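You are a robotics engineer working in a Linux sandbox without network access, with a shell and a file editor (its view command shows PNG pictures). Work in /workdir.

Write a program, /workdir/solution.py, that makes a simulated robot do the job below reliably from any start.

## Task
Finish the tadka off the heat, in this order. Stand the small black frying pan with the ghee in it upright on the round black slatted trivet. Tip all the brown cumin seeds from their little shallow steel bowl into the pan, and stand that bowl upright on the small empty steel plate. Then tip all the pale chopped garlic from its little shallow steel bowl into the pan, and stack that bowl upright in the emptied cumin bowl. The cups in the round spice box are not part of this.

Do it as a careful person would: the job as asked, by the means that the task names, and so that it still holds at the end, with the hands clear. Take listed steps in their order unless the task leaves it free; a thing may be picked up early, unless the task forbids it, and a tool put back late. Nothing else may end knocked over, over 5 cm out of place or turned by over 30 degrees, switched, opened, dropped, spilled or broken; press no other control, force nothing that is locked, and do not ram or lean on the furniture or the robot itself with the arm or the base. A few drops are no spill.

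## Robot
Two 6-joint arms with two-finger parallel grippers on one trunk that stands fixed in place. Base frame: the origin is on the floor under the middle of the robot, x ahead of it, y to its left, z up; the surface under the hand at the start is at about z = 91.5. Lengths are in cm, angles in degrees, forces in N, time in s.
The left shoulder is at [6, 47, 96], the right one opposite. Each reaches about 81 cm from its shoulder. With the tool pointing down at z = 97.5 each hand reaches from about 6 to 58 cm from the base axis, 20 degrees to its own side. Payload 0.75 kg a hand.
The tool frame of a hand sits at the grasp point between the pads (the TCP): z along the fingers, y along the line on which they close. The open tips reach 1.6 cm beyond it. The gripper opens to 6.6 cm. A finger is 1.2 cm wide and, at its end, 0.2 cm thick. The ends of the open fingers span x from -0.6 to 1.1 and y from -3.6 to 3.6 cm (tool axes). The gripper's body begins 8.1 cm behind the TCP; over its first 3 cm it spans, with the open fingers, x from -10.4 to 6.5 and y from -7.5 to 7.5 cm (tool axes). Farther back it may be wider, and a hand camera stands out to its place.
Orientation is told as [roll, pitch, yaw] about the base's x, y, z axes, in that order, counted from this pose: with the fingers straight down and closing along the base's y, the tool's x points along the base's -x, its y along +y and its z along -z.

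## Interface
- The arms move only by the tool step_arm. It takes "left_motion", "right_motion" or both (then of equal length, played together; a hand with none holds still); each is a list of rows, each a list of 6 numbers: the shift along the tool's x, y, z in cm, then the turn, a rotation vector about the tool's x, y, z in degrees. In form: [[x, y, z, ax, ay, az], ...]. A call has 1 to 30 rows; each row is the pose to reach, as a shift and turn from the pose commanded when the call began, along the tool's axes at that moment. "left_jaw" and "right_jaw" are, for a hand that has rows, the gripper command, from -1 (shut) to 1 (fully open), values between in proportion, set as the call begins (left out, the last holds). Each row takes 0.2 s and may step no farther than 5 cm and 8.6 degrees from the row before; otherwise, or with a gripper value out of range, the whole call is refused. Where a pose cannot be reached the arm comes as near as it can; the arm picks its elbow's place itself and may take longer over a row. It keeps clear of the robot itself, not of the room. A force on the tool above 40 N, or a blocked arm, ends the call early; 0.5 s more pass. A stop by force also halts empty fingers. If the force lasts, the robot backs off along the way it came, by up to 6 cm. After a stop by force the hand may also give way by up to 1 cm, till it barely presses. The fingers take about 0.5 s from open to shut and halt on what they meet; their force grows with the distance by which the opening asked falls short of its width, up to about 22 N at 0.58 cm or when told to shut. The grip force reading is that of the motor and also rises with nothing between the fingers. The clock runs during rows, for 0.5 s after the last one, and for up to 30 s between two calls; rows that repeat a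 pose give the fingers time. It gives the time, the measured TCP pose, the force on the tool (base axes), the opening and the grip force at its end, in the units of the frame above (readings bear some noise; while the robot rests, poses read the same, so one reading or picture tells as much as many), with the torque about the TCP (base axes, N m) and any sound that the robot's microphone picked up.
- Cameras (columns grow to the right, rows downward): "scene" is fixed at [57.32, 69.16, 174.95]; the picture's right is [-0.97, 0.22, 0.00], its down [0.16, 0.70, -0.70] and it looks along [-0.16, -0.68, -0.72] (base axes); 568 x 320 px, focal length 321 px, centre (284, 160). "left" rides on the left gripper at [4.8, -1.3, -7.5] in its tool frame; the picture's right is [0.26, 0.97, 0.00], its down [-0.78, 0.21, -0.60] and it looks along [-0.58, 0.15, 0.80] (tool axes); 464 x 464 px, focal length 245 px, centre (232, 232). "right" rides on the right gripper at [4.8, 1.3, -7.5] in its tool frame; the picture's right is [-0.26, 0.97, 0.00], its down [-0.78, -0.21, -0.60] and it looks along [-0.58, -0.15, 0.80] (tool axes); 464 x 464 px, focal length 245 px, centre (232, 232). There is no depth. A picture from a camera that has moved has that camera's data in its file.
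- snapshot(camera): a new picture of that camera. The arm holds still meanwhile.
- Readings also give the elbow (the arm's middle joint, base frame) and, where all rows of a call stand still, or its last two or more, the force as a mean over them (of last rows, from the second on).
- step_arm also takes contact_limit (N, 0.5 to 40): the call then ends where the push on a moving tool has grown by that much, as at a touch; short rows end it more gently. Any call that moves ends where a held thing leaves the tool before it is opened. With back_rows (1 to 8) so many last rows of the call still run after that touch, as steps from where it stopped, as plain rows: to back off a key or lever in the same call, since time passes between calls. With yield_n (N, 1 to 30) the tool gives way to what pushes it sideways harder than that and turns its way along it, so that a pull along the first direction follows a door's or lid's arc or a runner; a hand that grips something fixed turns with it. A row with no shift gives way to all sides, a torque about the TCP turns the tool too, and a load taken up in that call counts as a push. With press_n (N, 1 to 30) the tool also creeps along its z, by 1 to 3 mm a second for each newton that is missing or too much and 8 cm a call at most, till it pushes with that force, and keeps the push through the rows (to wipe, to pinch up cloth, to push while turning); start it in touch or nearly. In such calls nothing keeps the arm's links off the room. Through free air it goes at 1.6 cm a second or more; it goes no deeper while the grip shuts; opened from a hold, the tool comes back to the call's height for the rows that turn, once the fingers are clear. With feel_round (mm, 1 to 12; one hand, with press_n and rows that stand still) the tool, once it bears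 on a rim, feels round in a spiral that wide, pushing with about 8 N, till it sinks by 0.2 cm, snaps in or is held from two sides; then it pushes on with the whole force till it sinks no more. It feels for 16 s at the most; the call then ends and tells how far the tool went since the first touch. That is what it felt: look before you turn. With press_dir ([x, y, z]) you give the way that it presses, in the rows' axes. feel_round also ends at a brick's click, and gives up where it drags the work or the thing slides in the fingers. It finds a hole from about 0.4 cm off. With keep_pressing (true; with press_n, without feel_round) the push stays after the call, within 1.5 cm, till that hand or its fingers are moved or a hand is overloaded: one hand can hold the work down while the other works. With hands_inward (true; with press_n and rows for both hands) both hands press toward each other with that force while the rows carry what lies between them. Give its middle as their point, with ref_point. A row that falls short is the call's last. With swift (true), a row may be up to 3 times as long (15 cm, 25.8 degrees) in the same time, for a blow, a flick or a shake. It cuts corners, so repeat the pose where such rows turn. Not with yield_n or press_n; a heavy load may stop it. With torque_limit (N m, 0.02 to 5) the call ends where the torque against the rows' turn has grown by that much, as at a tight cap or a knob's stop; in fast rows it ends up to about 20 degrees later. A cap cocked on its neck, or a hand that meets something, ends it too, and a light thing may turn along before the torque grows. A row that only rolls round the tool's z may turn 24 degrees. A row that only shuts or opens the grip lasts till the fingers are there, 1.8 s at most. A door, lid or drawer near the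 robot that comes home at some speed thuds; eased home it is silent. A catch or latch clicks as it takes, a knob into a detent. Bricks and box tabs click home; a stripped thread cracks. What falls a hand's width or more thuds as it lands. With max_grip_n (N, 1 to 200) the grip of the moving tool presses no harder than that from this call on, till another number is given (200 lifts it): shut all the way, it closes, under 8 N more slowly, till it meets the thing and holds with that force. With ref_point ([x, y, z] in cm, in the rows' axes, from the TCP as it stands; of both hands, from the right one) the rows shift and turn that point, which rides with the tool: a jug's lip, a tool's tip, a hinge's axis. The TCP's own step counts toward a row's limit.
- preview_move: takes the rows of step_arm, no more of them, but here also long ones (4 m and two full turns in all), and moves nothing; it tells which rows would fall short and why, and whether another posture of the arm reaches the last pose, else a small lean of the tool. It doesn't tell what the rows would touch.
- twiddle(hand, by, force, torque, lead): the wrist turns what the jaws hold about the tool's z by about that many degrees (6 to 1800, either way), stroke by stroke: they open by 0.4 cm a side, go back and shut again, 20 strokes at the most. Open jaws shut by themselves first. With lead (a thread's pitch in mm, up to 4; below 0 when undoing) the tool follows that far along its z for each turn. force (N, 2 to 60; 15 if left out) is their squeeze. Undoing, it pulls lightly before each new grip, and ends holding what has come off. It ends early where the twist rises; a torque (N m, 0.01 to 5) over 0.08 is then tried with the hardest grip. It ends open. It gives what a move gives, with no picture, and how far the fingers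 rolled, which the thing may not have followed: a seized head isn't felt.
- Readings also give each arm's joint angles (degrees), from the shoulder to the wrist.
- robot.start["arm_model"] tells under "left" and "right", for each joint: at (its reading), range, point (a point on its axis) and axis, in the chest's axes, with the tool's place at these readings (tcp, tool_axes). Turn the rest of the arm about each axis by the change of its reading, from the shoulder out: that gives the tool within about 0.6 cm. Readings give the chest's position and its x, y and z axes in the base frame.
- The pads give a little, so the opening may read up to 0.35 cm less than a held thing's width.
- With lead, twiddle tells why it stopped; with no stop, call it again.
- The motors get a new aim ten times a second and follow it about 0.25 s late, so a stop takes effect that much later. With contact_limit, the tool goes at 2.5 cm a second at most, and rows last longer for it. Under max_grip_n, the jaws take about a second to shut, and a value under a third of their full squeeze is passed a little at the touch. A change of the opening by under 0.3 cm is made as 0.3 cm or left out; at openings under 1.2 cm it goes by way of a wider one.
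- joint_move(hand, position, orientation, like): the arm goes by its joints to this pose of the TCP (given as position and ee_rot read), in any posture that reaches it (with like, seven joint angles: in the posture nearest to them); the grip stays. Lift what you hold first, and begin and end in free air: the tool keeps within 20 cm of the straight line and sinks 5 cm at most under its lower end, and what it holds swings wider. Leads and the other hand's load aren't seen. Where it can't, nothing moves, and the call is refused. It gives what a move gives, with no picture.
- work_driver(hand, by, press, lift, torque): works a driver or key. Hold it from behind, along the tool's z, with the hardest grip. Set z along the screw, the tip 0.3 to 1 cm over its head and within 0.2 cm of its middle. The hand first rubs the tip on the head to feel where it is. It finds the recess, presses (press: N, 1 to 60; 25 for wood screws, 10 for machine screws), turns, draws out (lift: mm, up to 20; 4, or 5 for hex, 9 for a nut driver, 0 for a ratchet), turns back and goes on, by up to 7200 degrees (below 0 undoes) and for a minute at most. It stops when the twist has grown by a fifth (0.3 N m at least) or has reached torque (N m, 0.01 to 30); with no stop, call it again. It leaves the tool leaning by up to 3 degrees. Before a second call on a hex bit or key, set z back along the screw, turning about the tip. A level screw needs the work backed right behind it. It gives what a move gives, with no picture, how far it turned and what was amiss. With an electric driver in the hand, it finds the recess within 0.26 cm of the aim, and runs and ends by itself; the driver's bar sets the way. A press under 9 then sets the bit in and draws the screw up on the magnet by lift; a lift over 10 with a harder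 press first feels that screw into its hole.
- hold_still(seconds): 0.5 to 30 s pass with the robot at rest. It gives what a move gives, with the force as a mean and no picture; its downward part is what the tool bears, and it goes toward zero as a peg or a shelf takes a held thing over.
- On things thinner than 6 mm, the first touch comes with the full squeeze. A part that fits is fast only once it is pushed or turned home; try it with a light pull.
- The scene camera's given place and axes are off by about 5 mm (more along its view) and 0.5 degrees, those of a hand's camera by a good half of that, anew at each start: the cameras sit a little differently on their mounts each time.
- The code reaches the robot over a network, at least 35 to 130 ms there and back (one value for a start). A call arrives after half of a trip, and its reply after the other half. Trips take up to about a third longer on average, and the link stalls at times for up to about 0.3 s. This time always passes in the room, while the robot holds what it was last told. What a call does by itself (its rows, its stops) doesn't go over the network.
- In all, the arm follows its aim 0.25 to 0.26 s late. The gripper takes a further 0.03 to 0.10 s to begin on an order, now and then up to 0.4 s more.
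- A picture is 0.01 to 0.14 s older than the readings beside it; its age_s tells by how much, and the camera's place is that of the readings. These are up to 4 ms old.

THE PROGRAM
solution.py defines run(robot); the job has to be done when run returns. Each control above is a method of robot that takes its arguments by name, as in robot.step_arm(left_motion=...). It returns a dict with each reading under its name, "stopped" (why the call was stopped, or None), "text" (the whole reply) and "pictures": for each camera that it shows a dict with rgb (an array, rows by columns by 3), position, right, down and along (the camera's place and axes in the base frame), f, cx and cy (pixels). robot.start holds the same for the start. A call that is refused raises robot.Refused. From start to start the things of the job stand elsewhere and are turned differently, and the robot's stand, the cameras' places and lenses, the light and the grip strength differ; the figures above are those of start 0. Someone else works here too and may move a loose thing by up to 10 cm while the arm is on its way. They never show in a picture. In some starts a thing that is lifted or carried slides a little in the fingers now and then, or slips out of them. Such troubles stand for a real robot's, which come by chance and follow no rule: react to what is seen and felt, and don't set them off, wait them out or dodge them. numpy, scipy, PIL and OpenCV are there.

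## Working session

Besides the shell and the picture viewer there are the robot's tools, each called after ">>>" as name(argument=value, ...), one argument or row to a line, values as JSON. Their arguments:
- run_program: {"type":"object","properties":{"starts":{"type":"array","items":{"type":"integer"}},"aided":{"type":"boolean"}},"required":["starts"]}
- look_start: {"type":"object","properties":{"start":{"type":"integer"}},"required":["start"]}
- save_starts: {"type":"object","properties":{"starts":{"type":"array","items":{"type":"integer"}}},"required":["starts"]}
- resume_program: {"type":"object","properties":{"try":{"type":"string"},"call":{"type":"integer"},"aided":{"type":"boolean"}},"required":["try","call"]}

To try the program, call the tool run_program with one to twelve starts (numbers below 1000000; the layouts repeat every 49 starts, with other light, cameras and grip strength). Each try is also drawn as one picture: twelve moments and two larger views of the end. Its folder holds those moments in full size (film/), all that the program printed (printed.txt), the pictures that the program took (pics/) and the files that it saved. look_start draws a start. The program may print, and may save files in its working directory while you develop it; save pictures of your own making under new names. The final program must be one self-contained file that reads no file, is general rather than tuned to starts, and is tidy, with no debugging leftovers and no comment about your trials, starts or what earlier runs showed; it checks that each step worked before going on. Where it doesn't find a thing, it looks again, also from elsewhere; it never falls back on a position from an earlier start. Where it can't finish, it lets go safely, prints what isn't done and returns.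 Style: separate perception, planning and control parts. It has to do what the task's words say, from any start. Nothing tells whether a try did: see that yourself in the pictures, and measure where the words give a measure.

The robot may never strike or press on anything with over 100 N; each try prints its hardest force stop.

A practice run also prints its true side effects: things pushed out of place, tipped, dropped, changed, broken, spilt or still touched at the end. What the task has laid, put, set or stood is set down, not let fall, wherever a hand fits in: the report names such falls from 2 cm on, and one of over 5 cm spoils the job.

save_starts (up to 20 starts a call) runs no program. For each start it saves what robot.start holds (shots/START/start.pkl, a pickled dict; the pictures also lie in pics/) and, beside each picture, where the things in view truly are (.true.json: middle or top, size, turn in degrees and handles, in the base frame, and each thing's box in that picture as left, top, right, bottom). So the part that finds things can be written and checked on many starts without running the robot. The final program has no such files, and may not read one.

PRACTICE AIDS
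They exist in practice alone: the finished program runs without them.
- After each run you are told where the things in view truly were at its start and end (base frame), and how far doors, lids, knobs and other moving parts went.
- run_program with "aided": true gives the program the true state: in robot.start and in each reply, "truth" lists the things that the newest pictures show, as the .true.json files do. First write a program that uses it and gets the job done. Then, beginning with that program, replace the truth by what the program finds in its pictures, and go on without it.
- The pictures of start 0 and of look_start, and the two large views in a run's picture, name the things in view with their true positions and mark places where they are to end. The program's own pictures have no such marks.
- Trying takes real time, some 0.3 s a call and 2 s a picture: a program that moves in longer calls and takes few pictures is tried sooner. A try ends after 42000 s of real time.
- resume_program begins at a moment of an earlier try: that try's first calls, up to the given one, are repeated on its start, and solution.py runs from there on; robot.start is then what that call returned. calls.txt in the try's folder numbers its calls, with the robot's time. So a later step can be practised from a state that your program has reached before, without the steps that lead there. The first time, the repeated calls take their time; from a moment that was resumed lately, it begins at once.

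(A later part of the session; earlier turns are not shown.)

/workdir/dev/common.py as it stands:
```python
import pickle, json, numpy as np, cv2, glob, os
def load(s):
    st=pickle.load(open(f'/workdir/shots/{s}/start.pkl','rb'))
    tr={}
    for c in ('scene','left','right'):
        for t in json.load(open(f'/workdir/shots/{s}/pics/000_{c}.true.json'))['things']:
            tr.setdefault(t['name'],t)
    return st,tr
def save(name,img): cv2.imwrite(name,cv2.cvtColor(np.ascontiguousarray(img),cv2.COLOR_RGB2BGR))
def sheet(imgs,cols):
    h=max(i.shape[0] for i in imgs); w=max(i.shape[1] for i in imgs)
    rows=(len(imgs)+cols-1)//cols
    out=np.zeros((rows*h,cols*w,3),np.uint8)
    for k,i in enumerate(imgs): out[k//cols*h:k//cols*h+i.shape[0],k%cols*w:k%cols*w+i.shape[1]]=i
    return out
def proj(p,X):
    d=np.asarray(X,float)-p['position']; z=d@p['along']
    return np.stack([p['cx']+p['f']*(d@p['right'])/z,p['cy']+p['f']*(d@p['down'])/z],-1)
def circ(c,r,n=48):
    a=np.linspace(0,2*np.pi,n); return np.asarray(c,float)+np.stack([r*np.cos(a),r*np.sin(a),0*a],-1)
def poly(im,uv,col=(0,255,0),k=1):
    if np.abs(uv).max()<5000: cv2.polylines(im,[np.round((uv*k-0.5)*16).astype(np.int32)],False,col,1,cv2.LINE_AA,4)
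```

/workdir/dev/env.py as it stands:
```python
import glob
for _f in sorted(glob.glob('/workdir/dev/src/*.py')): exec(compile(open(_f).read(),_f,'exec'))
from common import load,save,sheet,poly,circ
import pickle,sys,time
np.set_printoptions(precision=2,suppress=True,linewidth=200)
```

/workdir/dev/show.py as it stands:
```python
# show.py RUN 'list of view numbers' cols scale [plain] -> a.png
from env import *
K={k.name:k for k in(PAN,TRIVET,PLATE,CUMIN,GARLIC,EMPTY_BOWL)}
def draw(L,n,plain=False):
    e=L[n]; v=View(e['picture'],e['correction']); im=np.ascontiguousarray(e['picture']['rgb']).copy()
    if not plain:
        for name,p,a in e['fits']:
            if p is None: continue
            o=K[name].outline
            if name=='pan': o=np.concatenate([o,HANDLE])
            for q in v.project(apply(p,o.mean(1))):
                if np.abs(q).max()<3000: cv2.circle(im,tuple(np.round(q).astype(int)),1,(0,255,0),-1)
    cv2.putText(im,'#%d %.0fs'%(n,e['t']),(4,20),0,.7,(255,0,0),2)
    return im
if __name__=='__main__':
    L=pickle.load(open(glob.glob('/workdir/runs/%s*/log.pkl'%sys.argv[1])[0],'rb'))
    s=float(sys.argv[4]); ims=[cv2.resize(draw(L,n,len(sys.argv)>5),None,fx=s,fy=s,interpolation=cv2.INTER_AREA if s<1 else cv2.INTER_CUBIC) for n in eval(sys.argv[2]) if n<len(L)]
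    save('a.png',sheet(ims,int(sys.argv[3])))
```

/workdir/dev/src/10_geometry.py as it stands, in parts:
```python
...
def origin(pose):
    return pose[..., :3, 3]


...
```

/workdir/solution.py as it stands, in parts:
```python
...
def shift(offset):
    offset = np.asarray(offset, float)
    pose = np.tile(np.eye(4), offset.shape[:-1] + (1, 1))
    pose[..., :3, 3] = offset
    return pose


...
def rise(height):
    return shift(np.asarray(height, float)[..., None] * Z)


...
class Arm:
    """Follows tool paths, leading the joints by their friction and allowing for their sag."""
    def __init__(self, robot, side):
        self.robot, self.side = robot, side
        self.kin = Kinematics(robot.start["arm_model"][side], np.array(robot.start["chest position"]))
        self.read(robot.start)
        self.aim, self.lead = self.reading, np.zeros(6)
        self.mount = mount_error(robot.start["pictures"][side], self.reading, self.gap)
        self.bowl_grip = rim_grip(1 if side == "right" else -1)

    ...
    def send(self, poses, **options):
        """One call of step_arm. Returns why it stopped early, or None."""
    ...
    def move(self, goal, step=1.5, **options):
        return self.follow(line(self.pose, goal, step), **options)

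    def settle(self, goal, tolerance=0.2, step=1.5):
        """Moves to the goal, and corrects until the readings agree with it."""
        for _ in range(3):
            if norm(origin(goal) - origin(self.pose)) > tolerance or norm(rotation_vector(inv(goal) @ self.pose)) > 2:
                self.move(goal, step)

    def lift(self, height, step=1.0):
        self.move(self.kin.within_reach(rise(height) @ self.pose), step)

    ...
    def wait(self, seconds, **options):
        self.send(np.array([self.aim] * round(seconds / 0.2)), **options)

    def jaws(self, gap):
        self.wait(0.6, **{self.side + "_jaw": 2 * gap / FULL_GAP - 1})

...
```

```bash
cd /workdir; cut -c1-190 runs/012_start19/dev.txt | sed 's/the force on the tool passed.*/FORCE/; s/the force on the tool changed.*/TOUCH/' 
```

```text
 0 move_pan
  0 inspect left trivet  (17.0,12.0,7.0)
   sight #3 trivet [47.8  6.4 93.9]@0 moved 1.6 true [48.4  7.5 93.3] yaw -5.0 tilt 0
   sight #4 trivet [48.1  6.7 93.9]@0 moved 0.4 true [48.4  7.5 93.3] yaw -5.0 tilt 0
   sight #5 trivet [48.4  7.  94. ]@0 moved 0.5 true [48.4  7.5 93.3] yaw -5.0 tilt 0
   hand_error [ 2.9 -2.2  3.3] disagree 0.01
   = [48.8  7.5 93.3]@0 skew [ 2.9 -2.2  3.3] h 0.57 bias [-0.36 -2.11]
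  14 inspect left pan  (14.0,9.5,5.0)
   >> stopped in row 1 (left hand): FORCE
   >> stopped in row 1 (left hand): FORCE
   sight #6 pan [74.1 18.4 97.2]@98 moved 1.4 true [72.9  17.69 96.4 ] yaw 96.0 tilt 0
   sight #7 pan [73.8 18.3 97.1]@97 moved 0.3 true [72.9  17.69 96.4 ] yaw 96.0 tilt 0
   sight #8 pan [73.4 18.6 97.4]@97 moved 0.6 true [72.9  17.69 96.4 ] yaw 96.0 tilt 0
   hand_error [-6.3 -0.   1.1] disagree 0.13
   = [72.4 18.8 96.9]@97 skew [-3.5 -2.4  4.3] h 0.57 bias [-0.19 -2.45]
  42 inspect left pan  (14.0,9.5,5.0)
   >> stopped in row 1 (left hand): FORCE
   >> stopped in row 1 (left hand): FORCE
   sight #9 pan [72.9 17.3 96.2]@127 moved 1.7 true [74.12 18.42 96.4 ] yaw 134.0 tilt 0
   sight #10 pan [73.2 17.8 96.3]@127 moved 0.5 true [74.12 18.42 96.4 ] yaw 134.0 tilt 0
   sight #11 pan [73.7 18.1 96.4]@128 moved 0.6 true [74.12 18.42 96.4 ] yaw 134.0 tilt 0
   hand_error [ 6.2 -0.2  1. ] disagree 0.11
   = [74.3 18.6 96.5]@128 skew [ 2.7 -2.3  5.4] h 0.57 bias [-0.19 -2.45]
  64 inspect left pan  (14.0,9.5,5.0)
   sight #12 pan [74.3 18.7 95.8]@141 moved 0.3 true [74.14 18.51 96.4 ] yaw 142.0 tilt 0
   sight #13 pan [74.3 18.7 96.1]@141 moved 0.0 true [74.14 18.51 96.4 ] yaw 142.0 tilt 0
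   . l [67.8 24.  99.9] err [-0.27  0.02 -1.31] slack 0.3  True
   sight #14 pan [74.3 18.8 96.1]@139 moved 0.1 true [74.14 18.51 96.4 ] yaw 142.0 tilt 0
   hand_error [ 0.5 -0.3 -1.2] disagree 0.04
   = [74.4 18.9 96. ]@139 skew [ 3.2 -2.6  4.2] h 0.57 bias [-0.19 -2.45]
  match 1.62  grip #15 [-0.1  -0.1  -0.23] [-2.2 -6.9 -0.1] gap 1.65 at [74.31 18.89 99.15] tilt 8 true [ 74.09  18.73 100.2 ] yaw 140.0 tilt 8
  . l [50.7 15.6 98.6] err [0.27 0.32 1.33] slack 3.9  True
  match 1.61  grip #16 [ 0.05 -0.09 -0.29] [-1.6 -7.7 -0. ] gap 1.65 at [ 48.71   7.63 100.64] tilt 1 true [ 48.48   7.58 100.5 ] yaw 75.0 tilt 5
  sight #16 trivet [49.6  7.1 93.6]@0 moved 0.9 true [48.4  7.5 93.3] yaw -5.0 tilt 0
  89 set_down [49.6  7.1 96.9]@75 0.4
   >> stopped in row 5 (left hand): TOUCH
   . l [51.5 15.  94.5] err [-0.12  0.18  0.46] slack 4.1 {'contact_limit': 6.0} False
   ['pan true [48.87  7.31 96.5 ] yaw 74.0 tilt 0', 'cumin bowl true [ 53.2 -26.8  93.7] yaw -127.0 tilt 0', 'garlic bowl true [44.7 22.8 93.7] yaw -109.0 tilt 0']
  sight #17 pan [49.7  7.  96.5]@73 moved 0.4 true [48.87  7.31 96.5 ] yaw 74.0 tilt 0
  sight #17 trivet [49.4  7.3 92.1]@0 moved 0.2 true [48.5  7.4 93.3] yaw -6.0 tilt 0
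 102 tip cumin bowl
  109 plan_relay cumin bowl  
   [38.29 -2.4  93.7 ] (right,1) (left,1)
  109 take (right,1) cumin bowl
   109 inspect right cumin bowl  (14.0,9.0,4.2)
    sight #19 cumin bowl [ 53.1 -26.9  93.4]@0 moved 0.7 true [ 53.2 -26.8  93.7] yaw -127.0 tilt 0
    sight #20 cumin bowl [ 53.1 -26.9  93.3]@0 moved 0.0 true [ 53.2 -26.8  93.7] yaw -127.0 tilt 0
    sight #21 cumin bowl [ 53.1 -27.   93.4]@0 moved 0.1 true [ 53.2 -26.8  93.7] yaw -127.0 tilt 0
    hand_error [ 0.4 -0.4 -0.5] disagree 0.02
    = [ 53.  -26.9  93.7]@0 skew [ 0.4 -0.4 -0.5] h -0.34 bias [-0.11 -2.14]
   match 1.37   grip #22 [-0.08  0.33 -0.  ] [-0. -0. -0.] gap 0.52 at [ 52.83 -26.68  95.66] tilt 0 true [ 52.9 -26.6  95.6] yaw -131.0 tilt 3
  match 1.30  grip #23 [-0.18  0.52 -0.  ] [-0. -0.  0.] gap 0.5 at [38.14 -2.49 95.73] tilt 0 true [38.4 -2.5 95.6] yaw -101.0 tilt 3
  135 set_down [38.3 -2.4 93.7]@92
   >> stopped in row 5 (right hand): TOUCH
   . r [35.8 -2.8 93.5] err [ 0.06 -0.01  0.27] slack 6.2 {'contact_limit': 6.0} False
   ['pan true [48.87  7.31 96.5 ] yaw 74.0 tilt 0', 'cumin bowl true [38.6 -2.3 93.7] yaw -100.0 tilt 0', 'garlic bowl true [44.7 22.8 93.7] yaw -109.0 tilt 0']
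  142 take (left,1) cumin bowl
   142 inspect left cumin bowl  (14.0,9.0,4.2)
    . l [ 34.5  -4.2 107.7] err [ 0.15 -0.45 -0.96] slack 1.3  True
    sight #24 cumin bowl [37.4 -1.5 92.2]@92 moved 1.3 true [38.6 -2.3 93.7] yaw -100.0 tilt 0
    sight #25 cumin bowl [37.6 -1.7 92.1]@92 moved 0.3 true [38.6 -2.3 93.7] yaw -100.0 tilt 0
    sight #26 cumin bowl [37.9 -1.8 92.3]@92 moved 0.3 true [38.6 -2.3 93.7] yaw -100.0 tilt 0
    hand_error [-0.   2.8 -1.2] disagree 0.03
    = [38.1 -1.9 93.7]@92 skew [3.1 0.2 3.1] h -0.68 bias [-0.11 -2.14]
   match 1.31   grip #27 [-0.18 -0.32  0.41] [0. 0. 0.] gap 0.53 at [37.71 -2.06 95.47] tilt 1 true [38.2 -2.3 95. ] yaw -96.0 tilt 3
  match 1.51  grip #28 [-0.03 -0.32  0.35] [ 0.  0. -0.] gap 0.52 at [ 44.35   6.49 100.46] tilt 0 true [44.7  6.4 99.9] yaw -89.0 tilt 3
  sight #28 pan [48.5  7.8 96.6]@73 moved 1.4 true [48.87  7.31 96.5 ] yaw 74.0 tilt 0
  . l [ 43.2   4.5 100.3] err [-0.07  0.13  1.05] slack 3.2  True
  match 1.19  grip #31 [ 0.2  -0.24  0.16] [0. 0. 0.] gap 0.5 at [ 43.38   7.11 100.61] tilt 0 true [ 43.6   6.9 100.5] yaw -66.0 tilt 5
 193 put cumin bowl
  193 plan_relay cumin bowl  
   [38.29 -2.4  93.7 ] (left,1) (right,1)
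  match 1.42  grip #32 [-0.05 -0.26  0.13] [0. 0. 0.] gap 0.5 at [38.04 -2.1  95.74] tilt 1 true [38.4 -2.3 95.5] yaw -96.0 tilt 4
  196 set_down [38.3 -2.4 93.7]@-19
   >> stopped in row 4 (left hand): TOUCH
   . l [37.  -4.8 93.4] err [-0.07  0.16  0.55] slack 4.8 {'contact_limit': 6.0} False
   ['pan true [48.87  7.31 96.5 ] yaw 74.0 tilt 0', 'cumin bowl true [38.6 -2.6 93.7] yaw -96.0 tilt 0', 'garlic bowl true [44.7 22.8 93.7] yaw -109.0 tilt 0']
  202 take (right,1) cumin bowl
   202 inspect right cumin bowl  (14.0,9.0,4.2)
    . l [ 30.   47.  116.5] err [-0.25 -0.1   1.16] slack 2.1  True
    . r [ 35.3  -5.3 107.7] err [-0.21  0.62  0.81] slack 3.1  True
    sight #33 cumin bowl [38.5 -2.5 93.5]@-19 moved 0.4 true [38.6 -2.6 93.7] yaw -96.0 tilt 0
    sight #34 cumin bowl [38.5 -2.5 93.5]@-19 moved 0.0 true [38.6 -2.6 93.7] yaw -96.0 tilt 0
    sight #35 cumin bowl [38.4 -2.5 93.5]@-19 moved 0.0 true [38.6 -2.6 93.7] yaw -96.0 tilt 0
    hand_error [0.1 0.5 0.2] disagree 0.01
    = [38.4 -2.4 93.7]@-19 skew [ 0.4  0.1 -0.3] h -0.50 bias [-0.11 -2.14]
   match 1.44   grip #36 [-0.18  0.46  0.06] [-0. -0. -0.] gap 0.57 at [37.96 -2.6  95.3 ] tilt 0 true [38.2 -2.7 95.1] yaw -99.0 tilt 2
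  match 1.37  grip #37 [-0.25  0.48  0.03] [-0. -0. -0.] gap 0.57 at [ 48.86 -12.39  96.73] tilt 0 true [ 49.1 -12.4  96.5] yaw -114.0 tilt 2
  sight #37 plate [ 47.8 -10.9  93.3]@0 moved 1.7 true [ 48.   -11.    93.05] yaw -90.0 tilt 0
  match 1.33  grip #38 [-0.23  0.5   0.03] [-0. -0. -0.] gap 0.57 at [ 47.6  -10.77  96.9 ] tilt 0 true [ 47.8 -10.8  96.6] yaw -112.0 tilt 2
  sight #38 plate [ 47.7 -10.9  93.3]@0 moved 0.0 true [ 48.   -11.    93.05] yaw -90.0 tilt 0
  239 set_down [ 47.7 -10.9  94.4]@78 0.15
   >> stopped in row 5 (right hand): TOUCH
   . r [ 45.2 -10.6  94.2] err [-0.02 -0.12  0.17] slack 6.5 {'contact_limit': 6.0} False
   ['pan true [48.87  7.31 96.5 ] yaw 74.0 tilt 0', 'cumin bowl true [ 47.9 -11.   94.1] yaw -112.0 tilt 0', 'garlic bowl true [44.7 22.8 93.7] yaw -109.0 tilt 0']
  sight #39 cumin bowl [ 48.1 -10.6  93.3]@78 moved 0.6 true [ 47.9 -11.   94.1] yaw -112.0 tilt 0
  sight #39 plate [ 47.8 -11.   93.3]@0 moved 0.1 true [ 48.   -11.    93.05] yaw -90.0 tilt 0
 249 tip garlic bowl
  256 take (left,1) garlic bowl
   256 inspect left garlic bowl  (14.0,9.0,4.2)
    . l [ 41.5  19.5 107.7] err [ 0.4  -0.46 -0.94] slack 2.9  True
    sight #41 garlic bowl [43.9 23.  94.3]@0 moved 0.9 true [44.7 22.8 93.7] yaw -109.0 tilt 0
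    sight #42 garlic bowl [43.8 23.1 94.1]@0 moved 0.1 true [44.7 22.8 93.7] yaw -109.0 tilt 0
    sight #43 garlic bowl [43.9 23.2 93.6]@0 moved 0.1 true [44.7 22.8 93.7] yaw -109.0 tilt 0
    hand_error [ 1.3 -0.1 -0.5] disagree 0.07
    = [43.9 23.3 93.7]@0 skew [4.3 0.2 2.5] h -0.70 bias [ 0.17 -2.5 ]
   match 1.26   grip #44 [-0.   -0.33  0.22] [0. 0. 0.] gap 0.55 at [43.9  22.96 95.89] tilt 1 true [44.5 22.7 95.6] yaw -104.0 tilt 3
  match 1.28  grip #45 [ 0.05 -0.33  0.34] [ 0. -0.  0.] gap 0.55 at [ 43.24   7.16 100.9 ] tilt 1 true [ 43.6   7.1 100.6] yaw -98.0 tilt 4
  sight #45 pan [48.2  7.9 96.4]@73 moved 0.3 true [48.87  7.31 96.5 ] yaw 74.0 tilt 0
  match 1.14  grip #48 [ 0.15 -0.26  0.12] [-0. -0.  0.] gap 0.5 at [ 42.65   7.83 100.49] tilt 1 true [ 43.    7.6 100.2] yaw -107.0 tilt 6
 301 put garlic bowl
  301 plan_relay garlic bowl  
   [38.29 -2.4  93.7 ] (left,1) (right,1)
  match 1.33  grip #49 [ 0.17 -0.15 -0.19] [0. 0. 0.] gap 0.5 at [38.2  -2.44 95.3 ] tilt 0 true [38.4 -2.8 95.3] yaw -129.0 tilt 5
  305 set_down [38.3 -2.4 93.7]@-19
   >> stopped in row 3 (left hand): TOUCH
   . l [36.7 -4.9 93.7] err [-0.16 -0.04  0.71] slack 5.1 {'contact_limit': 6.0} False
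   ['pan true [48.87  7.31 96.5 ] yaw 74.0 tilt 0', 'cumin bowl true [ 47.9 -11.   94.1] yaw -112.0 tilt 0', 'garlic bowl true [38.3 -2.9 93.7] yaw -128.0 tilt 0']
  312 take (right,1) garlic bowl
   312 inspect right garlic bowl  (14.0,9.0,4.2)
    . l [ 30.   47.  116.5] err [-0.26  0.31  0.98] slack 2.8  True
    sight #50 garlic bowl [38.2 -2.7 93.7]@-19 moved 0.3 true [38.3 -2.9 93.7] yaw -128.0 tilt 0
    sight #51 garlic bowl [38.1 -2.7 93.8]@-19 moved 0.1 true [38.3 -2.9 93.7] yaw -128.0 tilt 0
    sight #52 garlic bowl [38.2 -2.8 93.7]@-19 moved 0.1 true [38.3 -2.9 93.7] yaw -128.0 tilt 0
    hand_error [-0.1 -0.4  0.2] disagree 0.04
    = [38.2 -2.8 93.7]@-19 skew [ 0.4 -0.4 -0. ] h -0.55 bias [ 0.17 -2.5 ]
   match 1.47   grip #53 [-0.2   0.52  0.06] [-0. -0. -0.] gap 0.56 at [37.64 -3.03 95.51] tilt 0 true [37.9 -3.1 95.3] yaw -131.0 tilt 2
  match 1.32  grip #54 [-0.2   0.42 -0.07] [-0.  0.  0.] gap 0.55 at [ 51.31 -16.5   97.59] tilt 0 true [ 51.4 -16.5  97.4] yaw -144.0 tilt 2
  sight #54 cumin bowl [ 47.8 -10.9  94.3]@78 moved 0.4 true [ 47.9 -11.   94.1] yaw -112.0 tilt 0
  sight #54 plate [ 47.9 -11.   93.2]@0 moved 0.5 true [ 48.   -11.    93.05] yaw -90.0 tilt 0
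  match 1.24  grip #55 [-0.2   0.44 -0.  ] [0. 0. 0.] gap 0.55 at [ 47.84 -10.86  98.19] tilt 0 true [ 48.  -10.9  98. ] yaw -144.0 tilt 2
  sight #55 plate [ 47.7 -11.   93.4]@0 moved 0.2 true [ 48.   -11.    93.05] yaw -90.0 tilt 0
  347 set_down [ 47.6 -10.9  95.7]@78 0.0
   >> stopped in row 5 (right hand): TOUCH
   . r [ 45.1 -10.7  95.7] err [-0.07  0.1   0.34] slack 7.0 {'contact_limit': 6.0} False
   ['pan true [48.87  7.31 96.5 ] yaw 74.0 tilt 0', 'cumin bowl true [ 47.9 -11.   94.1] yaw -113.0 tilt 0', 'garlic bowl true [ 47.8 -10.9  95.8] yaw -143.0 tilt 13']
  sight #56 garlic bowl [ 47.8 -11.1  95.9]@78 moved 0.4 true [ 47.8 -10.9  95.8] yaw -143.0 tilt 13
  sight #56 plate [ 47.7 -11.1  93.4]@0 moved 0.1 true [ 48.   -11.    93.05] yaw -90.0 tilt 0
 left mount [ 0.33 -0.37 -0.07]
 right mount [-0.3  -0.    0.17]
```

```bash
cd /workdir; for s in 1 4 16; do echo == $s; grep -E "hand_error|tilt [0-9]+ true|set_down|pan true|!!|none|contact_limit" runs/012_start$s/dev.txt | cut -c1-200 | sed "s/^ *//; s/\['pan true.*'garlic/garlic/" | head -44; done
```

```text
== 1
hand_error [-4.8  3.7 -4.6] disagree 0.05
hand_error [3.2 2.2 1.4] disagree 0.17
match 1.59  grip #9 [ 0.16 -0.22 -0.28] [ 2.1 -0.7  0.2] gap 1.8 at [ 62.8   11.76 100.75] tilt 3 true [ 62.48  12.58 100.4 ] yaw 95.0 tilt 0
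match 1.62  grip #10 [ 0.18 -0.22 -1.13] [ 1.8 -6.   0.1] gap 1.8 at [30.48 15.44 99.6 ] tilt 5 true [30.74 15.73 99.7 ] yaw 99.0 tilt 6
40 set_down [31.1 15.3 96.9]@97 0.4
. l [29.9 23.3 95.6] err [0.03 0.06 1.12] slack 7.4 {'contact_limit': 6.0} False
. l [29.9 23.3 95.6] err [-0.02 -0.14  0.86] slack 7.4 {'contact_limit': 9.0} True
. l [29.9 23.3 95.6] err [ 0.03 -0.19  0.34] slack 7.4 {'contact_limit': 12.0} True
garlic bowl true [40.5 35.6 93.7] yaw -20.0 tilt 0']
hand_error [ 0.7 -1.4 -0.5] disagree 0.05
match 1.40   grip #16 [ 0.17  0.31 -0.28] [-0. -0.  0.] gap 0.48 at [ 43.06 -31.55  95.65] tilt 0 true [ 43.1 -31.5  95.6] yaw -60.0 tilt 6
match 1.36  grip #17 [ 0.4   0.31 -0.31] [-0. -0.  0.] gap 0.4 at [40.62 -2.06 95.88] tilt 0 true [40.8 -2.3 95.8] yaw -23.0 tilt 10
87 set_down [40.7 -2.4 93.7]@90
. r [38.  -3.3 93.8] err [-0.24 -0.11  0.57] slack 6.3 {'contact_limit': 6.0} False
garlic bowl true [40.5 35.6 93.7] yaw -20.0 tilt 0']
hand_error [-3.  -7.7  0. ] disagree 0.12
match 1.44   grip #21 [ 0.22 -0.35  0.01] [ 0. -0. -0.] gap 0.6 at [40.83 -4.08 95.51] tilt 1 true [40.5 -3.  95.4] yaw -26.0 tilt 1
match 1.25  grip #22 [ 0.35 -0.53  0.19] [ 0. -0. -0.] gap 0.52 at [ 31.01  14.26 101.1 ] tilt 0 true [ 29.9  14.9 100.6] yaw 35.0 tilt 5
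match 1.31  grip #25 [ 0.52 -0.42  0.01] [ 0.  0. -0.] gap 0.48 at [ 32.77  14.16 100.49] tilt 0 true [ 31.8  14.7 100.1] yaw 32.0 tilt 5
match 1.31  grip #26 [ 0.6  -0.17 -0.31] [ 0. -0. -0.] gap 0.46 at [40.8   0.04 95.44] tilt 0 true [40.2  1.  95.3] yaw -17.0 tilt 5
151 set_down [40.7  0.  93.7]@-16
. l [38.9 -2.4 93.8] err [-0.01  0.    0.41] slack 4.1 {'contact_limit': 6.0} False
garlic bowl true [40.5 35.6 93.7] yaw -20.0 tilt 0']
hand_error [ 3.5  2.5 -1.2] disagree 0.21
hand_error [-2.2 -0.4  2.9] disagree 0.29
hand_error [-0.5  0.1 -0.1] disagree 0.02
match 1.44   grip #36 [-0.13  0.59  0.12] [ 0. -0. -0.] gap 0.52 at [39.93  1.26 95.5 ] tilt 1 true [40.2  1.  95.1] yaw -15.0 tilt 1
match 1.48  grip #37 [-0.08  0.55 -0.01] [-0.  0. -0.] gap 0.52 at [ 33.84 -15.99  96.86] tilt 0 true [ 34.  -16.1  96.6] yaw -22.0 tilt 1
match 1.38  grip #38 [-0.05  0.53 -0.01] [-0. -0. -0.] gap 0.52 at [ 34.41 -15.44  96.9 ] tilt 0 true [ 34.5 -15.6  96.7] yaw -21.0 tilt 1
205 set_down [ 34.5 -15.5  94.4]@85 0.15
. r [ 32.  -15.8  94.3] err [-0.05  0.    1.08] slack 5.0 {'contact_limit': 6.0} False
. r [ 32.  -15.8  94.3] err [-0.01  0.19  0.88] slack 5.0 {'contact_limit': 9.0} True
. r [ 32.  -15.8  94.3] err [ 0.03 -0.07  0.02] slack 5.0 {'contact_limit': 12.0} True
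garlic bowl true [40.5 35.6 93.7] yaw -20.0 tilt 0']
!! the garlic bowl is out of the left hand's reach
!! the garlic bowl is out of the left hand's reach
!! the garlic bowl is out of the left hand's reach
!! the garlic bowl is out of the left hand's reach
!! the garlic bowl is out of the left hand's reach
!! the garlic bowl is out of the left hand's reach
!! the garlic bowl is out of the left hand's reach
!! the garlic bowl is out of the left hand's reach
!! the garlic bowl is out of the left hand's reach
!! the garlic bowl is out of the left hand's reach
== 4
hand_error [ 2.3 -1.   2.6] disagree 0.03
hand_error [-0.3 -2.4  0.6] disagree 0.02
hand_error [-0.2  1.8 -0.3] disagree 0.02
match 0.93  grip #12 [-0.41 -0.17 -2.61] [ -2.1 -15.4   0. ] gap 1.56 at [69.12 12.96 96.18] tilt 16 true [68.53 13.3  99.5 ] yaw 121.0 tilt 6
match 0.90  grip #13 [-0.37 -0.2  -3.08] [ -2.9 -17.7  -0. ] gap 1.56 at [42.51 16.22 99.84] tilt 3 true [ 41.22  17.08 101.4 ] yaw 119.0 tilt 10
61 set_down [43.3 16.7 96.8]@120 0.4
. l [38.7 24.3 95.6] err [-0.04  0.04  0.03] slack 6.9 {'contact_limit': 6.0} True
garlic bowl true [49.8 33.2 93.7] yaw 86.0 tilt 0']
hand_error [-3.2 -2.4 -2.7] disagree 0.02
match 1.39   grip #19 [-0.1   0.42 -0.03] [-0. -0. -0.] gap 0.55 at [ 46.7  -39.14  95.89] tilt 0 true [ 46.6 -38.8  95.8] yaw -82.0 tilt 4
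match 1.34  grip #20 [-0.05  0.53  0.03] [-0. -0. -0.] gap 0.55 at [38.34  0.24 95.63] tilt 1 true [38.1  0.7 95.3] yaw -38.0 tilt 4
106 set_down [38.3  0.  93.7]@93
. r [35.8 -0.6 93.5] err [-0.06 -0.15  0.63] slack 7.5 {'contact_limit': 6.0} False
garlic bowl true [49.8 33.2 93.7] yaw 86.0 tilt 0']
hand_error [-0.3  3.7 -0.2] disagree 0.01
match 1.28   grip #24 [ 0.67 -0.09  0.04] [ 0.  0. -0.] gap 0.43 at [39.28  0.88 95.53] tilt 1 true [38.5  0.  95.3] yaw -52.0 tilt 9
match 1.14  grip #25 [ 0.8  -0.07 -0.03] [ 0. -0. -0.] gap 0.43 at [ 36.49  16.7  100.18] tilt 0 true [ 35.9  15.6 100. ] yaw -38.0 tilt 10
match 1.10  grip #28 [ 1.    0.11 -0.52] [-0.  0. -0.] gap 0.39 at [35.36 19.35 99.35] tilt 1 true [34.6 18.2 99.6] yaw -44.0 tilt 9
match 1.50  grip #29 [ 0.75  0.02 -0.15] [-0.  0. -0.] gap 0.39 at [35.51 -0.05 96.13] tilt 0 true [34.7 -1.  96.1] yaw -56.0 tilt 10
166 set_down [35.9  0.  93.7]@-20
. l [33.7 -2.4 93.7] err [-0.    0.04  0.98] slack 7.2 {'contact_limit': 6.0} False
. l [33.7 -2.4 93.7] err [ 0.1  -0.02  0.91] slack 7.3 {'contact_limit': 9.0} True
. l [33.7 -2.4 93.7] err [ 0.06 -0.06  0.39] slack 7.3 {'contact_limit': 12.0} True
garlic bowl true [49.8 33.2 93.7] yaw 86.0 tilt 0']
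hand_error [ 0.6  0.7 -0.7] disagree 0.02
match 1.49   grip #33 [ 0.38  0.22 -0.24] [ 0. -0. -0.] gap 0.43 at [35.48 -1.31 95.35] tilt 1 true [35.1 -1.1 95.5] yaw -49.0 tilt 7
match 1.14  grip #34 [ 0.48  0.09 -0.43] [-0.  0. -0.] gap 0.35 at [ 43.18 -15.93  96.57] tilt 0 true [ 42.8 -15.7  96.9] yaw -63.0 tilt 11
209 set_down [ 43.1 -16.4  94.2]@77 0.15
. r [ 40.1 -16.7  94.4] err [ 0.03 -0.03  0.13] slack 6.4 {'contact_limit': 6.0} True
garlic bowl true [49.8 33.2 93.7] yaw 86.0 tilt 0']
hand_error [-1.7 -1.  -3.4] disagree 0.03
match 1.15   grip #40 [ 0.51 -0.34 -0.96] [ 0. -0. -0.] gap 0.16 at [50.14 33.96 94.45] tilt 1 true [50.  33.7 94.3] yaw 71.0 tilt 3
match 1.33  grip #41 [ 1.01 -0.13 -1.4 ] [-0. -0.  0.] gap 0.16 at [41.06 18.52 99.17] tilt 0 true [40.8 17.6 99.6] yaw 35.0 tilt 3
match 1.10  grip #44 [ 0.94  0.07 -1.83] [0. 0. 0.] gap 0.16 at [ 36.06  17.89 100.14] tilt 0 true [ 35.7  17.  100.8] yaw -19.0 tilt 2
match 1.48  grip #45 [ 0.96  0.14 -1.92] [-0.  0.  0.] gap 0.16 at [35.91 -0.14 95.81] tilt 0 true [35.3 -1.  96.6] yaw -37.0 tilt 2
275 set_down [35.9  0.  93.7]@-20
. l [33.4 -2.4 95.4] err [-0.08 -0.27  1.31] slack 6.4 {'contact_limit': 6.0} False
. l [33.4 -2.4 95.4] err [-0.09 -0.07  0.58] slack 6.3 {'contact_limit': 9.0} True
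. l [33.4 -2.4 95.4] err [-0.04  0.01  0.12] slack 6.7 {'contact_limit': 12.0} True
garlic bowl true [35.1 -1.1 93.7] yaw -37.0 tilt 0']
hand_error [ 0.2  0.4 -1.1] disagree 0.03
match 1.50   grip #49 [ 0.05  0.37 -0.41] [-0.  0. -0.] gap 0.51 at [35.18 -1.32 95.43] tilt 0 true [34.9 -1.1 95.6] yaw -36.0 tilt 4
match 1.35  grip #50 [-0.02  0.37 -0.44] [ 0. -0. -0.] gap 0.51 at [ 45.71 -22.24  98.35] tilt 0 true [ 45.5 -22.   98.5] yaw -53.0 tilt 4
match 1.44  grip #51 [-0.05  0.42 -0.28] [-0.  0. -0.] gap 0.51 at [ 43.03 -16.2   98.01] tilt 0 true [ 42.9 -15.9  98.1] yaw -53.0 tilt 5
== 16
none #2 garlic bowl [48.   0.  93.7] [np.float64(34.0), np.float64(58.0), 0.0]
hand_error [-3.4  2.8 -3.7] disagree 0.02
hand_error [ 1.6 -0.4  2.4] disagree 0.24
hand_error [1.5 0.3 1.6] disagree 0.03
match 1.55  grip #13 [-0.07  0.08 -0.17] [ 1.1  0.5 -0.1] gap 1.87 at [ 62.71  17.34 100.47] tilt 1 true [ 62.78  17.78 100.5 ] yaw 95.0 tilt 0
match 1.54  grip #14 [-0.11  0.07 -0.34] [ 1.3 -0.2 -0.1] gap 1.86 at [ 29.57  11.55 100.43] tilt 1 true [ 29.86  11.57 100.2 ] yaw 94.0 tilt 3
69 set_down [29.6 11.5 96.7]@94 0.4
. l [29.  19.9 95.4] err [ 0.03 -0.07  0.41] slack 7.4 {'contact_limit': 6.0} False
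garlic bowl true [34.9 29.5 93.7] yaw -128.0 tilt 0']
hand_error [0.2 0.8 0.2] disagree 0.00
match 1.35   grip #20 [ 0.15  0.11 -0.41] [ 0. -0. -0.] gap 0.36 at [ 44.33 -32.01  95.9 ] tilt 1 true [ 44.4 -32.   95.7] yaw -102.0 tilt 1
match 1.21  grip #21 [ 0.1   0.14 -0.41] [ 0.  0. -0.] gap 0.35 at [ 24.85   9.35 100.84] tilt 0 true [ 24.8   9.5 100.7] yaw -70.0 tilt 2
match 1.28  grip #24 [ 0.2   0.07 -0.62] [-0.  0. -0.] gap 0.35 at [ 25.08   8.8  100.14] tilt 1 true [ 25.    8.8 100.1] yaw -70.0 tilt 3
match 1.38  grip #25 [ 0.32  0.07 -0.59] [-0. -0. -0.] gap 0.35 at [43.46 -8.93 96.71] tilt 0 true [43.5 -8.9 96.7] yaw -77.0 tilt 3
139 set_down [43.9 -9.2 94.2]@82 0.15
. r [40.9 -9.7 94.6] err [-0.02 -0.26  0.72] slack 6.5 {'contact_limit': 6.0} False
garlic bowl true [34.9 29.5 93.7] yaw -128.0 tilt 0']
hand_error [  7.8   2.5 -11.5] disagree 0.23
hand_error [4.5 2.3 2.7] disagree 0.02
match 1.42   grip #34 [-0.1  -0.33  0.06] [ 0. -0.  0.] gap 0.52 at [34.06 30.12 96.03] tilt 0 true [34.6 29.8 95.9] yaw -132.0 tilt 3
match 1.29  grip #35 [-0.18 -0.15  0.19] [ 0. -0.  0.] gap 0.52 at [ 24.75  13.25 100.49] tilt 0 true [24.5 13.5 99.2] yaw -74.0 tilt 6
match 1.38  grip #38 [-0.15 -0.13  0.09] [0. 0. 0.] gap 0.5 at [ 23.2   11.96 101.63] tilt 0 true [ 22.9  12.2 100.4] yaw -78.0 tilt 7
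match 1.41  grip #39 [-0.03 -0.22  0.  ] [-0. -0. -0.] gap 0.5 at [ 28.52 -12.09  95.82] tilt 0 true [ 28.7 -11.8  95.6] yaw -135.0 tilt 6
213 set_down [ 28.6 -12.   93.7]@-137
. l [27.  -9.7 93.5] err [ 0.01 -0.02  1.51] slack 2.3 {'contact_limit': 6.0} False
. l [27.  -9.7 93.5] err [ 0.09 -0.13  0.72] slack 2.2 {'contact_limit': 9.0} True
. l [27.  -9.7 93.5] err [ 0.02 -0.13  0.49] slack 2.4 {'contact_limit': 12.0} False
garlic bowl true [ 28.8 -11.9  93.7] yaw -136.0 tilt 0']
hand_error [-0.5  0.3 -0.4] disagree 0.03
match 1.54   grip #43 [-0.2   0.37  0.44] [-0. -0.  0.] gap 0.56 at [ 28.39 -12.01  96.26] tilt 0 true [ 28.4 -12.   95.8] yaw -138.0 tilt 2
match 1.27  grip #44 [-0.2   0.26  0.32] [ 0. -0. -0.] gap 0.56 at [ 47.3  -15.    97.85] tilt 0 true [ 47.2 -14.9  97.5] yaw -151.0 tilt 2
match 1.30  grip #45 [-0.23  0.28  0.32] [-0. -0. -0.] gap 0.56 at [43.51 -9.55 98.56] tilt 0 true [43.5 -9.5 98.2] yaw -150.0 tilt 2
258 set_down [43.8 -9.6 95.9]@82 0.0
. r [41.1 -9.5 95.6] err [0.09 0.29 1.51] slack 7.0 {'contact_limit': 6.0} False
. r [41.1 -9.5 95.6] err [-0.06 -0.08  0.6 ] slack 7.0 {'contact_limit': 9.0} True
. r [41.1 -9.5 95.6] err [ 0.03 -0.04  0.44] slack 7.0 {'contact_limit': 12.0} False
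garlic bowl true [43.6 -9.5 95.8] yaw -150.0 tilt 8']
```

```bash
cd /workdir; tail -32 runs/012_start1/dev.txt | cut -c1-150 | head -14; tail -7 runs/012_start4/dev.txt | cut -c1-220|head -5; grep -B1 -A3 "inspect left garlic" runs/012_start4/dev.txt | cut -c1-150 | head -8; grep -A5 "inspect left garlic" runs/012_start4/dev.txt | grep " = " ; cd dev; python - <<'E'
from show import *
ims=[]
for r,ns in(('012_start4',[12,13,39,40,42,43,44]),('012_start19',[46,47,48,56]),('012_start16',[38])):
    L=pickle.load(open('/workdir/runs/%s/log.pkl'%r,'rb'))
    ims+=[cv2.resize(draw(L,n),None,fx=.8,fy=.8,interpolation=cv2.INTER_AREA) for n in ns]
save('a.png',sheet(ims,4))
L=pickle.load(open('/workdir/runs/012_start1/log.pkl','rb'))
print([(n,None if p is None else origin(p)) for n,p,a in L[2]['fits']])
E
```

```text
 219 tip garlic bowl
  228 take (left,-1) garlic bowl
   228 inspect left garlic bowl  (14.0,9.0,4.2)
    sight #41 garlic bowl [38.  36.8 91.6]@0 moved 1.8 true [40.5 35.6 93.7] yaw -20.0 tilt 0
    sight #42 garlic bowl [38.7 35.7 91.2]@0 moved 1.3 true [40.5 35.6 93.7] yaw -20.0 tilt 0
    !! the garlic bowl is out of the left hand's reach
   !! the garlic bowl is out of the left hand's reach
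  !! the garlic bowl is out of the left hand's reach
 236 recover
 236 tip garlic bowl
  242 take (left,-1) garlic bowl
   242 inspect left garlic bowl  (14.0,9.0,4.2)
    !! the garlic bowl is out of the left hand's reach
   !! the garlic bowl is out of the left hand's reach
  322 set_down [ 43.  -16.3  95.6]@77 0.0
   . r [ 40.4 -16.2  95.9] err [ 0.03 -0.07  0.12] slack 7.0 {'contact_limit': 6.0} True
   ['pan true [41.92 16.73 96.5 ] yaw 118.0 tilt 0', 'cumin bowl true [ 42.9 -16.1  94.1] yaw -67.0 tilt 0', 'garlic bowl true [ 42.8 -16.1  95.8] yaw -53.0 tilt 5']
  sight #52 garlic bowl [ 43.3 -16.3  95.3]@77 moved 0.3 true [ 42.8 -16.1  95.8] yaw -53.0 tilt 5
  sight #52 plate [ 43.3 -16.3  93.1]@0 moved 0.1 true [ 43.   -16.    93.05] yaw -90.0 tilt 0
  227 take (left,1) garlic bowl
   227 inspect left garlic bowl  (14.0,9.0,4.2)
    . l [ 50.1  31.4 107.7] err [ 0.21 -0.03 -0.66] slack -0.7  True
    . l [ 50.1  31.4 107.7] err [ 0.07 -0.1  -0.46] slack -0.7  True
    sight #37 garlic bowl [49.2 33.8 94.2]@0 moved 1.7 true [49.8 33.2 93.7] yaw 86.0 tilt 0
[('pan', array([61.39, 13.46, 96.29])), ('trivet', array([29.62, 16.15, 93.3 ])), ('plate', array([ 32.55, -15.43,  93.  ])), ('cumin bowl', array([ 41.75, -31.8 ,  93.7 ])), ('garlic bowl', array([38.52, 36.57, 93.7 ]))]
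```

View /workdir/dev/a.png

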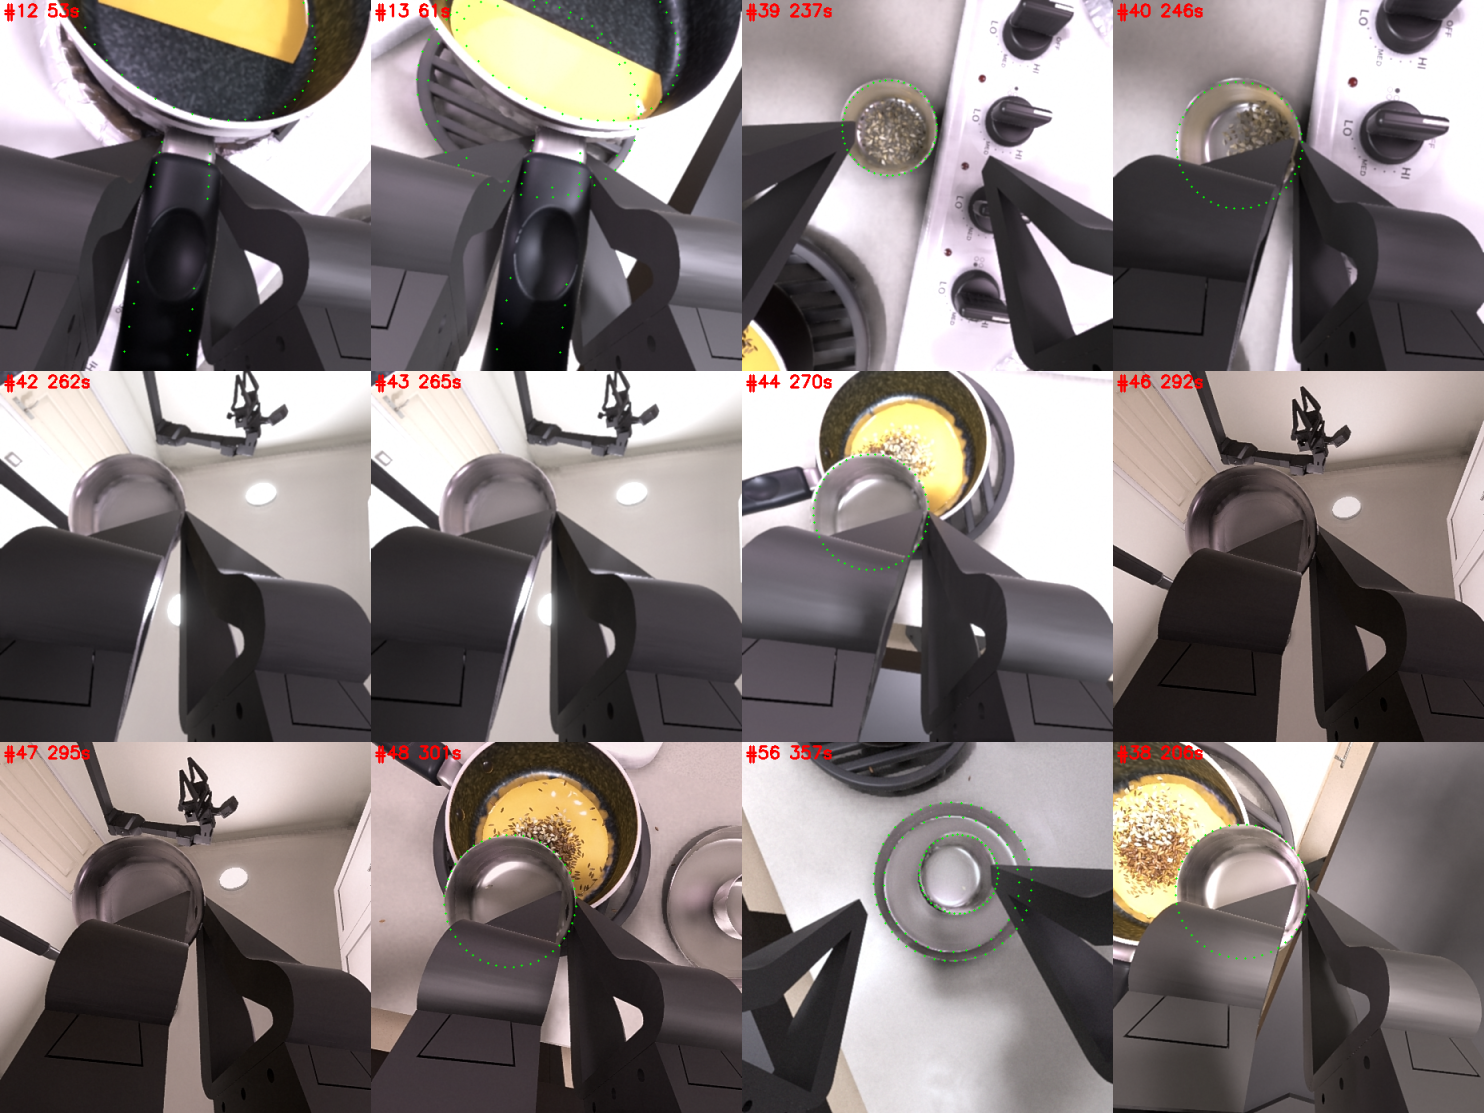

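```bash
cd /workdir; awk '$2>343 && $2<353' runs/012_start19/calls.txt; cd dev; cat > exp.sh <<'E'
#!/bin/bash
# exp.sh START FILE: an experiment for resume_program as solution.py
cd /workdir/dev; { cat src/*.py; python - <<P
from common import *
st=load($1)[0]; print('from numpy import array'); print('MODEL=',repr(st['arm_model'])); print('CHEST=',list(map(float,st['chest position'])))
P
cat <<'P'
OUT=open('dev.txt','w'); TRUTH={}
np.set_printoptions(precision=2,suppress=True,linewidth=200)
def say(*a): print(*a,file=OUT,flush=True)
class Spy:
    def __init__(s,r): s.r=r; s.start=dict(r.start,arm_model=MODEL,pictures={'left':0,'right':0}); s.start['chest position']=CHEST; s.Refused=r.Refused; s.note(r.start)
    def note(s,o): TRUTH.update({t['name']:t for t in o.get('truth',[])}); s.last=o; return o
    def __getattr__(s,n): return lambda *a,**k: s.note(getattr(s.r,n)(*a,**k))
def mount_error(*a): return np.eye(4)
def T(n): t=TRUTH[n]; return np.array(t['centre']),t['tilt']
P
cat $2; } > ../solution.py; python -m py_compile ../solution.py; rm -rf ../__pycache__
E
chmod +x exp.sh; cat > x1.py <<'E'
def run(robot):
    r=Spy(robot); a=Arm(r,'right')
    def rep(tag):
        g,t=T('garlic bowl'); c,tc=T('cumin bowl'); say(tag,'tool',origin(a.pose),'Fz',r.last['right_force'][2],'gap',a.gap,'rel',g-c,'tilt',t,tc)
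    def to(dx,dy,h):
        for _ in range(3):
            g,t=T('garlic bowl'); c,_=T('cumin bowl'); d=c+[dx,dy,h]-g
            if norm(d)>.12: a.move(shift(d)@a.pose,.3)
    a.wait(.4); rep('start'); to(0,0,2.8); rep('above'); top=a.pose
    for k in range(9):
        a.send(np.array([rise(-.2)@a.aim]*2)); rep('down')
    a.jaws(2.4); rep('open'); a.lift(2,.5); rep('lifted')
    for dx,dy,h in[(0,0,2.0),(0,0,2.5),(.3,0,2.0),(0,.3,2.0),(-.4,0,2.5),(0,-.4,2.5),(.6,0,2.5),(0,0,1.8)]:
        g,t=T('garlic bowl'); goal=shift(g-G0(top))@top
        a.settle(rise(1.5)@goal,.1,.5); a.settle(goal,.1,.4); a.jaws(0); rep('  grip'); a.lift(1.5,.4); to(dx,dy,3.0); to(dx,dy,h); rep('  held %s'%((dx,dy,h),))
        a.jaws(2.4); rep('  open'); a.lift(2,.5)
G=[]
_T=T
def G0(top): return T('cumin bowl')[0]+[0,0,2.8]
E
./exp.sh 19 x1.py
```

```text
233 343.7 s step_arm
234 343.8 s snapshot
235 346.0 s step_arm
236 346.8 s step_arm
237 346.9 s snapshot
238 348.2 s step_arm
239 349.0 s step_arm
240 350.9 s step_arm
241 352.7 s step_arm
```

>>> resume_program(
  try="012_start19",
  call=237,
  aided=true,
)

```text
start 19: the program ran to its end; ended at 502 s after 133 calls; force stops 4, the hardest at 40 N; side effects: cumin bowl was dropped, not set down; picture: runs/013_start19/film.png
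truly, at the start (base frame, cm): small frying pan middle [72.2, 24.3, 95.7], turned 96.0 degrees; trivet middle [48.4, 7.5, 92.4], turned -5.0 degrees; cumin bowl middle [53.2, -26.8, 92.6], turned -127.0 degrees; chilli plate middle [48.0, -11.0, 92.3], turned -90.0 degrees; garlic bowl middle [44.7, 22.8, 92.6], turned -109.0 degrees; front left knob middle [63.1, 47.2, 93.2], turned to 0.0 degrees (shut 0.0, open 180.0); back left knob middle [63.1, 40.7, 93.2], turned to 0.0 degrees (shut 0.0, open 180.0); back right knob middle [63.1, 34.2, 93.2], turned to 0.0 degrees (shut 0.0, open 180.0); garam masala cup middle [66.8, -50.1, 93.7], turned -90.0 degrees; front right knob middle [63.1, 27.7, 93.2], turned to 0.0 degrees (shut 0.0, open 180.0)
truly, at the end (base frame, cm): small frying pan middle [50.7, 13.7, 95.8], turned 74.0 degrees; trivet middle [48.5, 7.4, 92.4], turned -6.0 degrees; chilli plate middle [48.0, -11.0, 92.3], turned -90.0 degrees; garlic bowl middle [48.5, -10.1, 94.7], turned -82.0 degrees; quarter teaspoon middle [66.0, -27.1, 91.6], turned -158.0 degrees; measuring teaspoon middle [67.0, -32.1, 91.7], turned -152.0 degrees; hing pot middle [79.5, -17.5, 94.3], turned -82.0 degrees; hing pot lid middle [80.7, -22.7, 92.1], turned -90.0 degrees; measuring tablespoon middle [84.4, 3.0, 92.7], turned -23.0 degrees; front right coil middle [74.3, 16.5, 92.8], turned to -0.0 degrees (shut 0.0, open 100.0); small drip bowl middle [74.5, 16.5, 90.8], turned -90.0 degrees; front left knob middle [63.1, 47.2, 93.2], turned to 0.0 degrees (shut 0.0, open 180.0); back left knob middle [63.1, 40.7, 93.2], turned to 0.0 degrees (shut 0.0, open 180.0); ground coriander cup middle [71.1, -45.4, 93.7], turned -90.0 degrees; front right knob middle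 [63.1, 27.7, 93.2], turned to 1.0 degrees (shut 0.0, open 180.0); back right knob middle [63.1, 34.2, 93.2], turned to 0.0 degrees (shut 0.0, open 180.0)
truly, parts that move: front left knob turns from 0 (shut) to 180 (open) degrees: 0 at the start, 0 to 0 on the way, 0 at the end; back left knob turns from 0 (shut) to 180 (open) degrees: 0 at the start, 0 to 0 on the way, 0 at the end; back right knob turns from 0 (shut) to 180 (open) degrees: 0 at the start, 0 to 0 on the way, 0 at the end; front right knob turns from 0 (shut) to 180 (open) degrees: 0 at the start, 0 to 1 on the way, 1 at the end; front right coil turns from 0 (shut) to 100 (open) degrees: -0 at the start, -0 to -0 on the way, -0 at the end; front left coil turns from 0 (shut) to 100 (open) degrees: -0 at the start, -0 to -0 on the way, -0 at the end; back right coil turns from 0 (shut) to 100 (open) degrees: -0 at the start, -0 to -0 on the way, -0 at the end; top right drawer unit pan drawer slides from 0 (shut) to 475 (open) mm: 0 at the start, 0 to 0 on the way, 0 at the end
```

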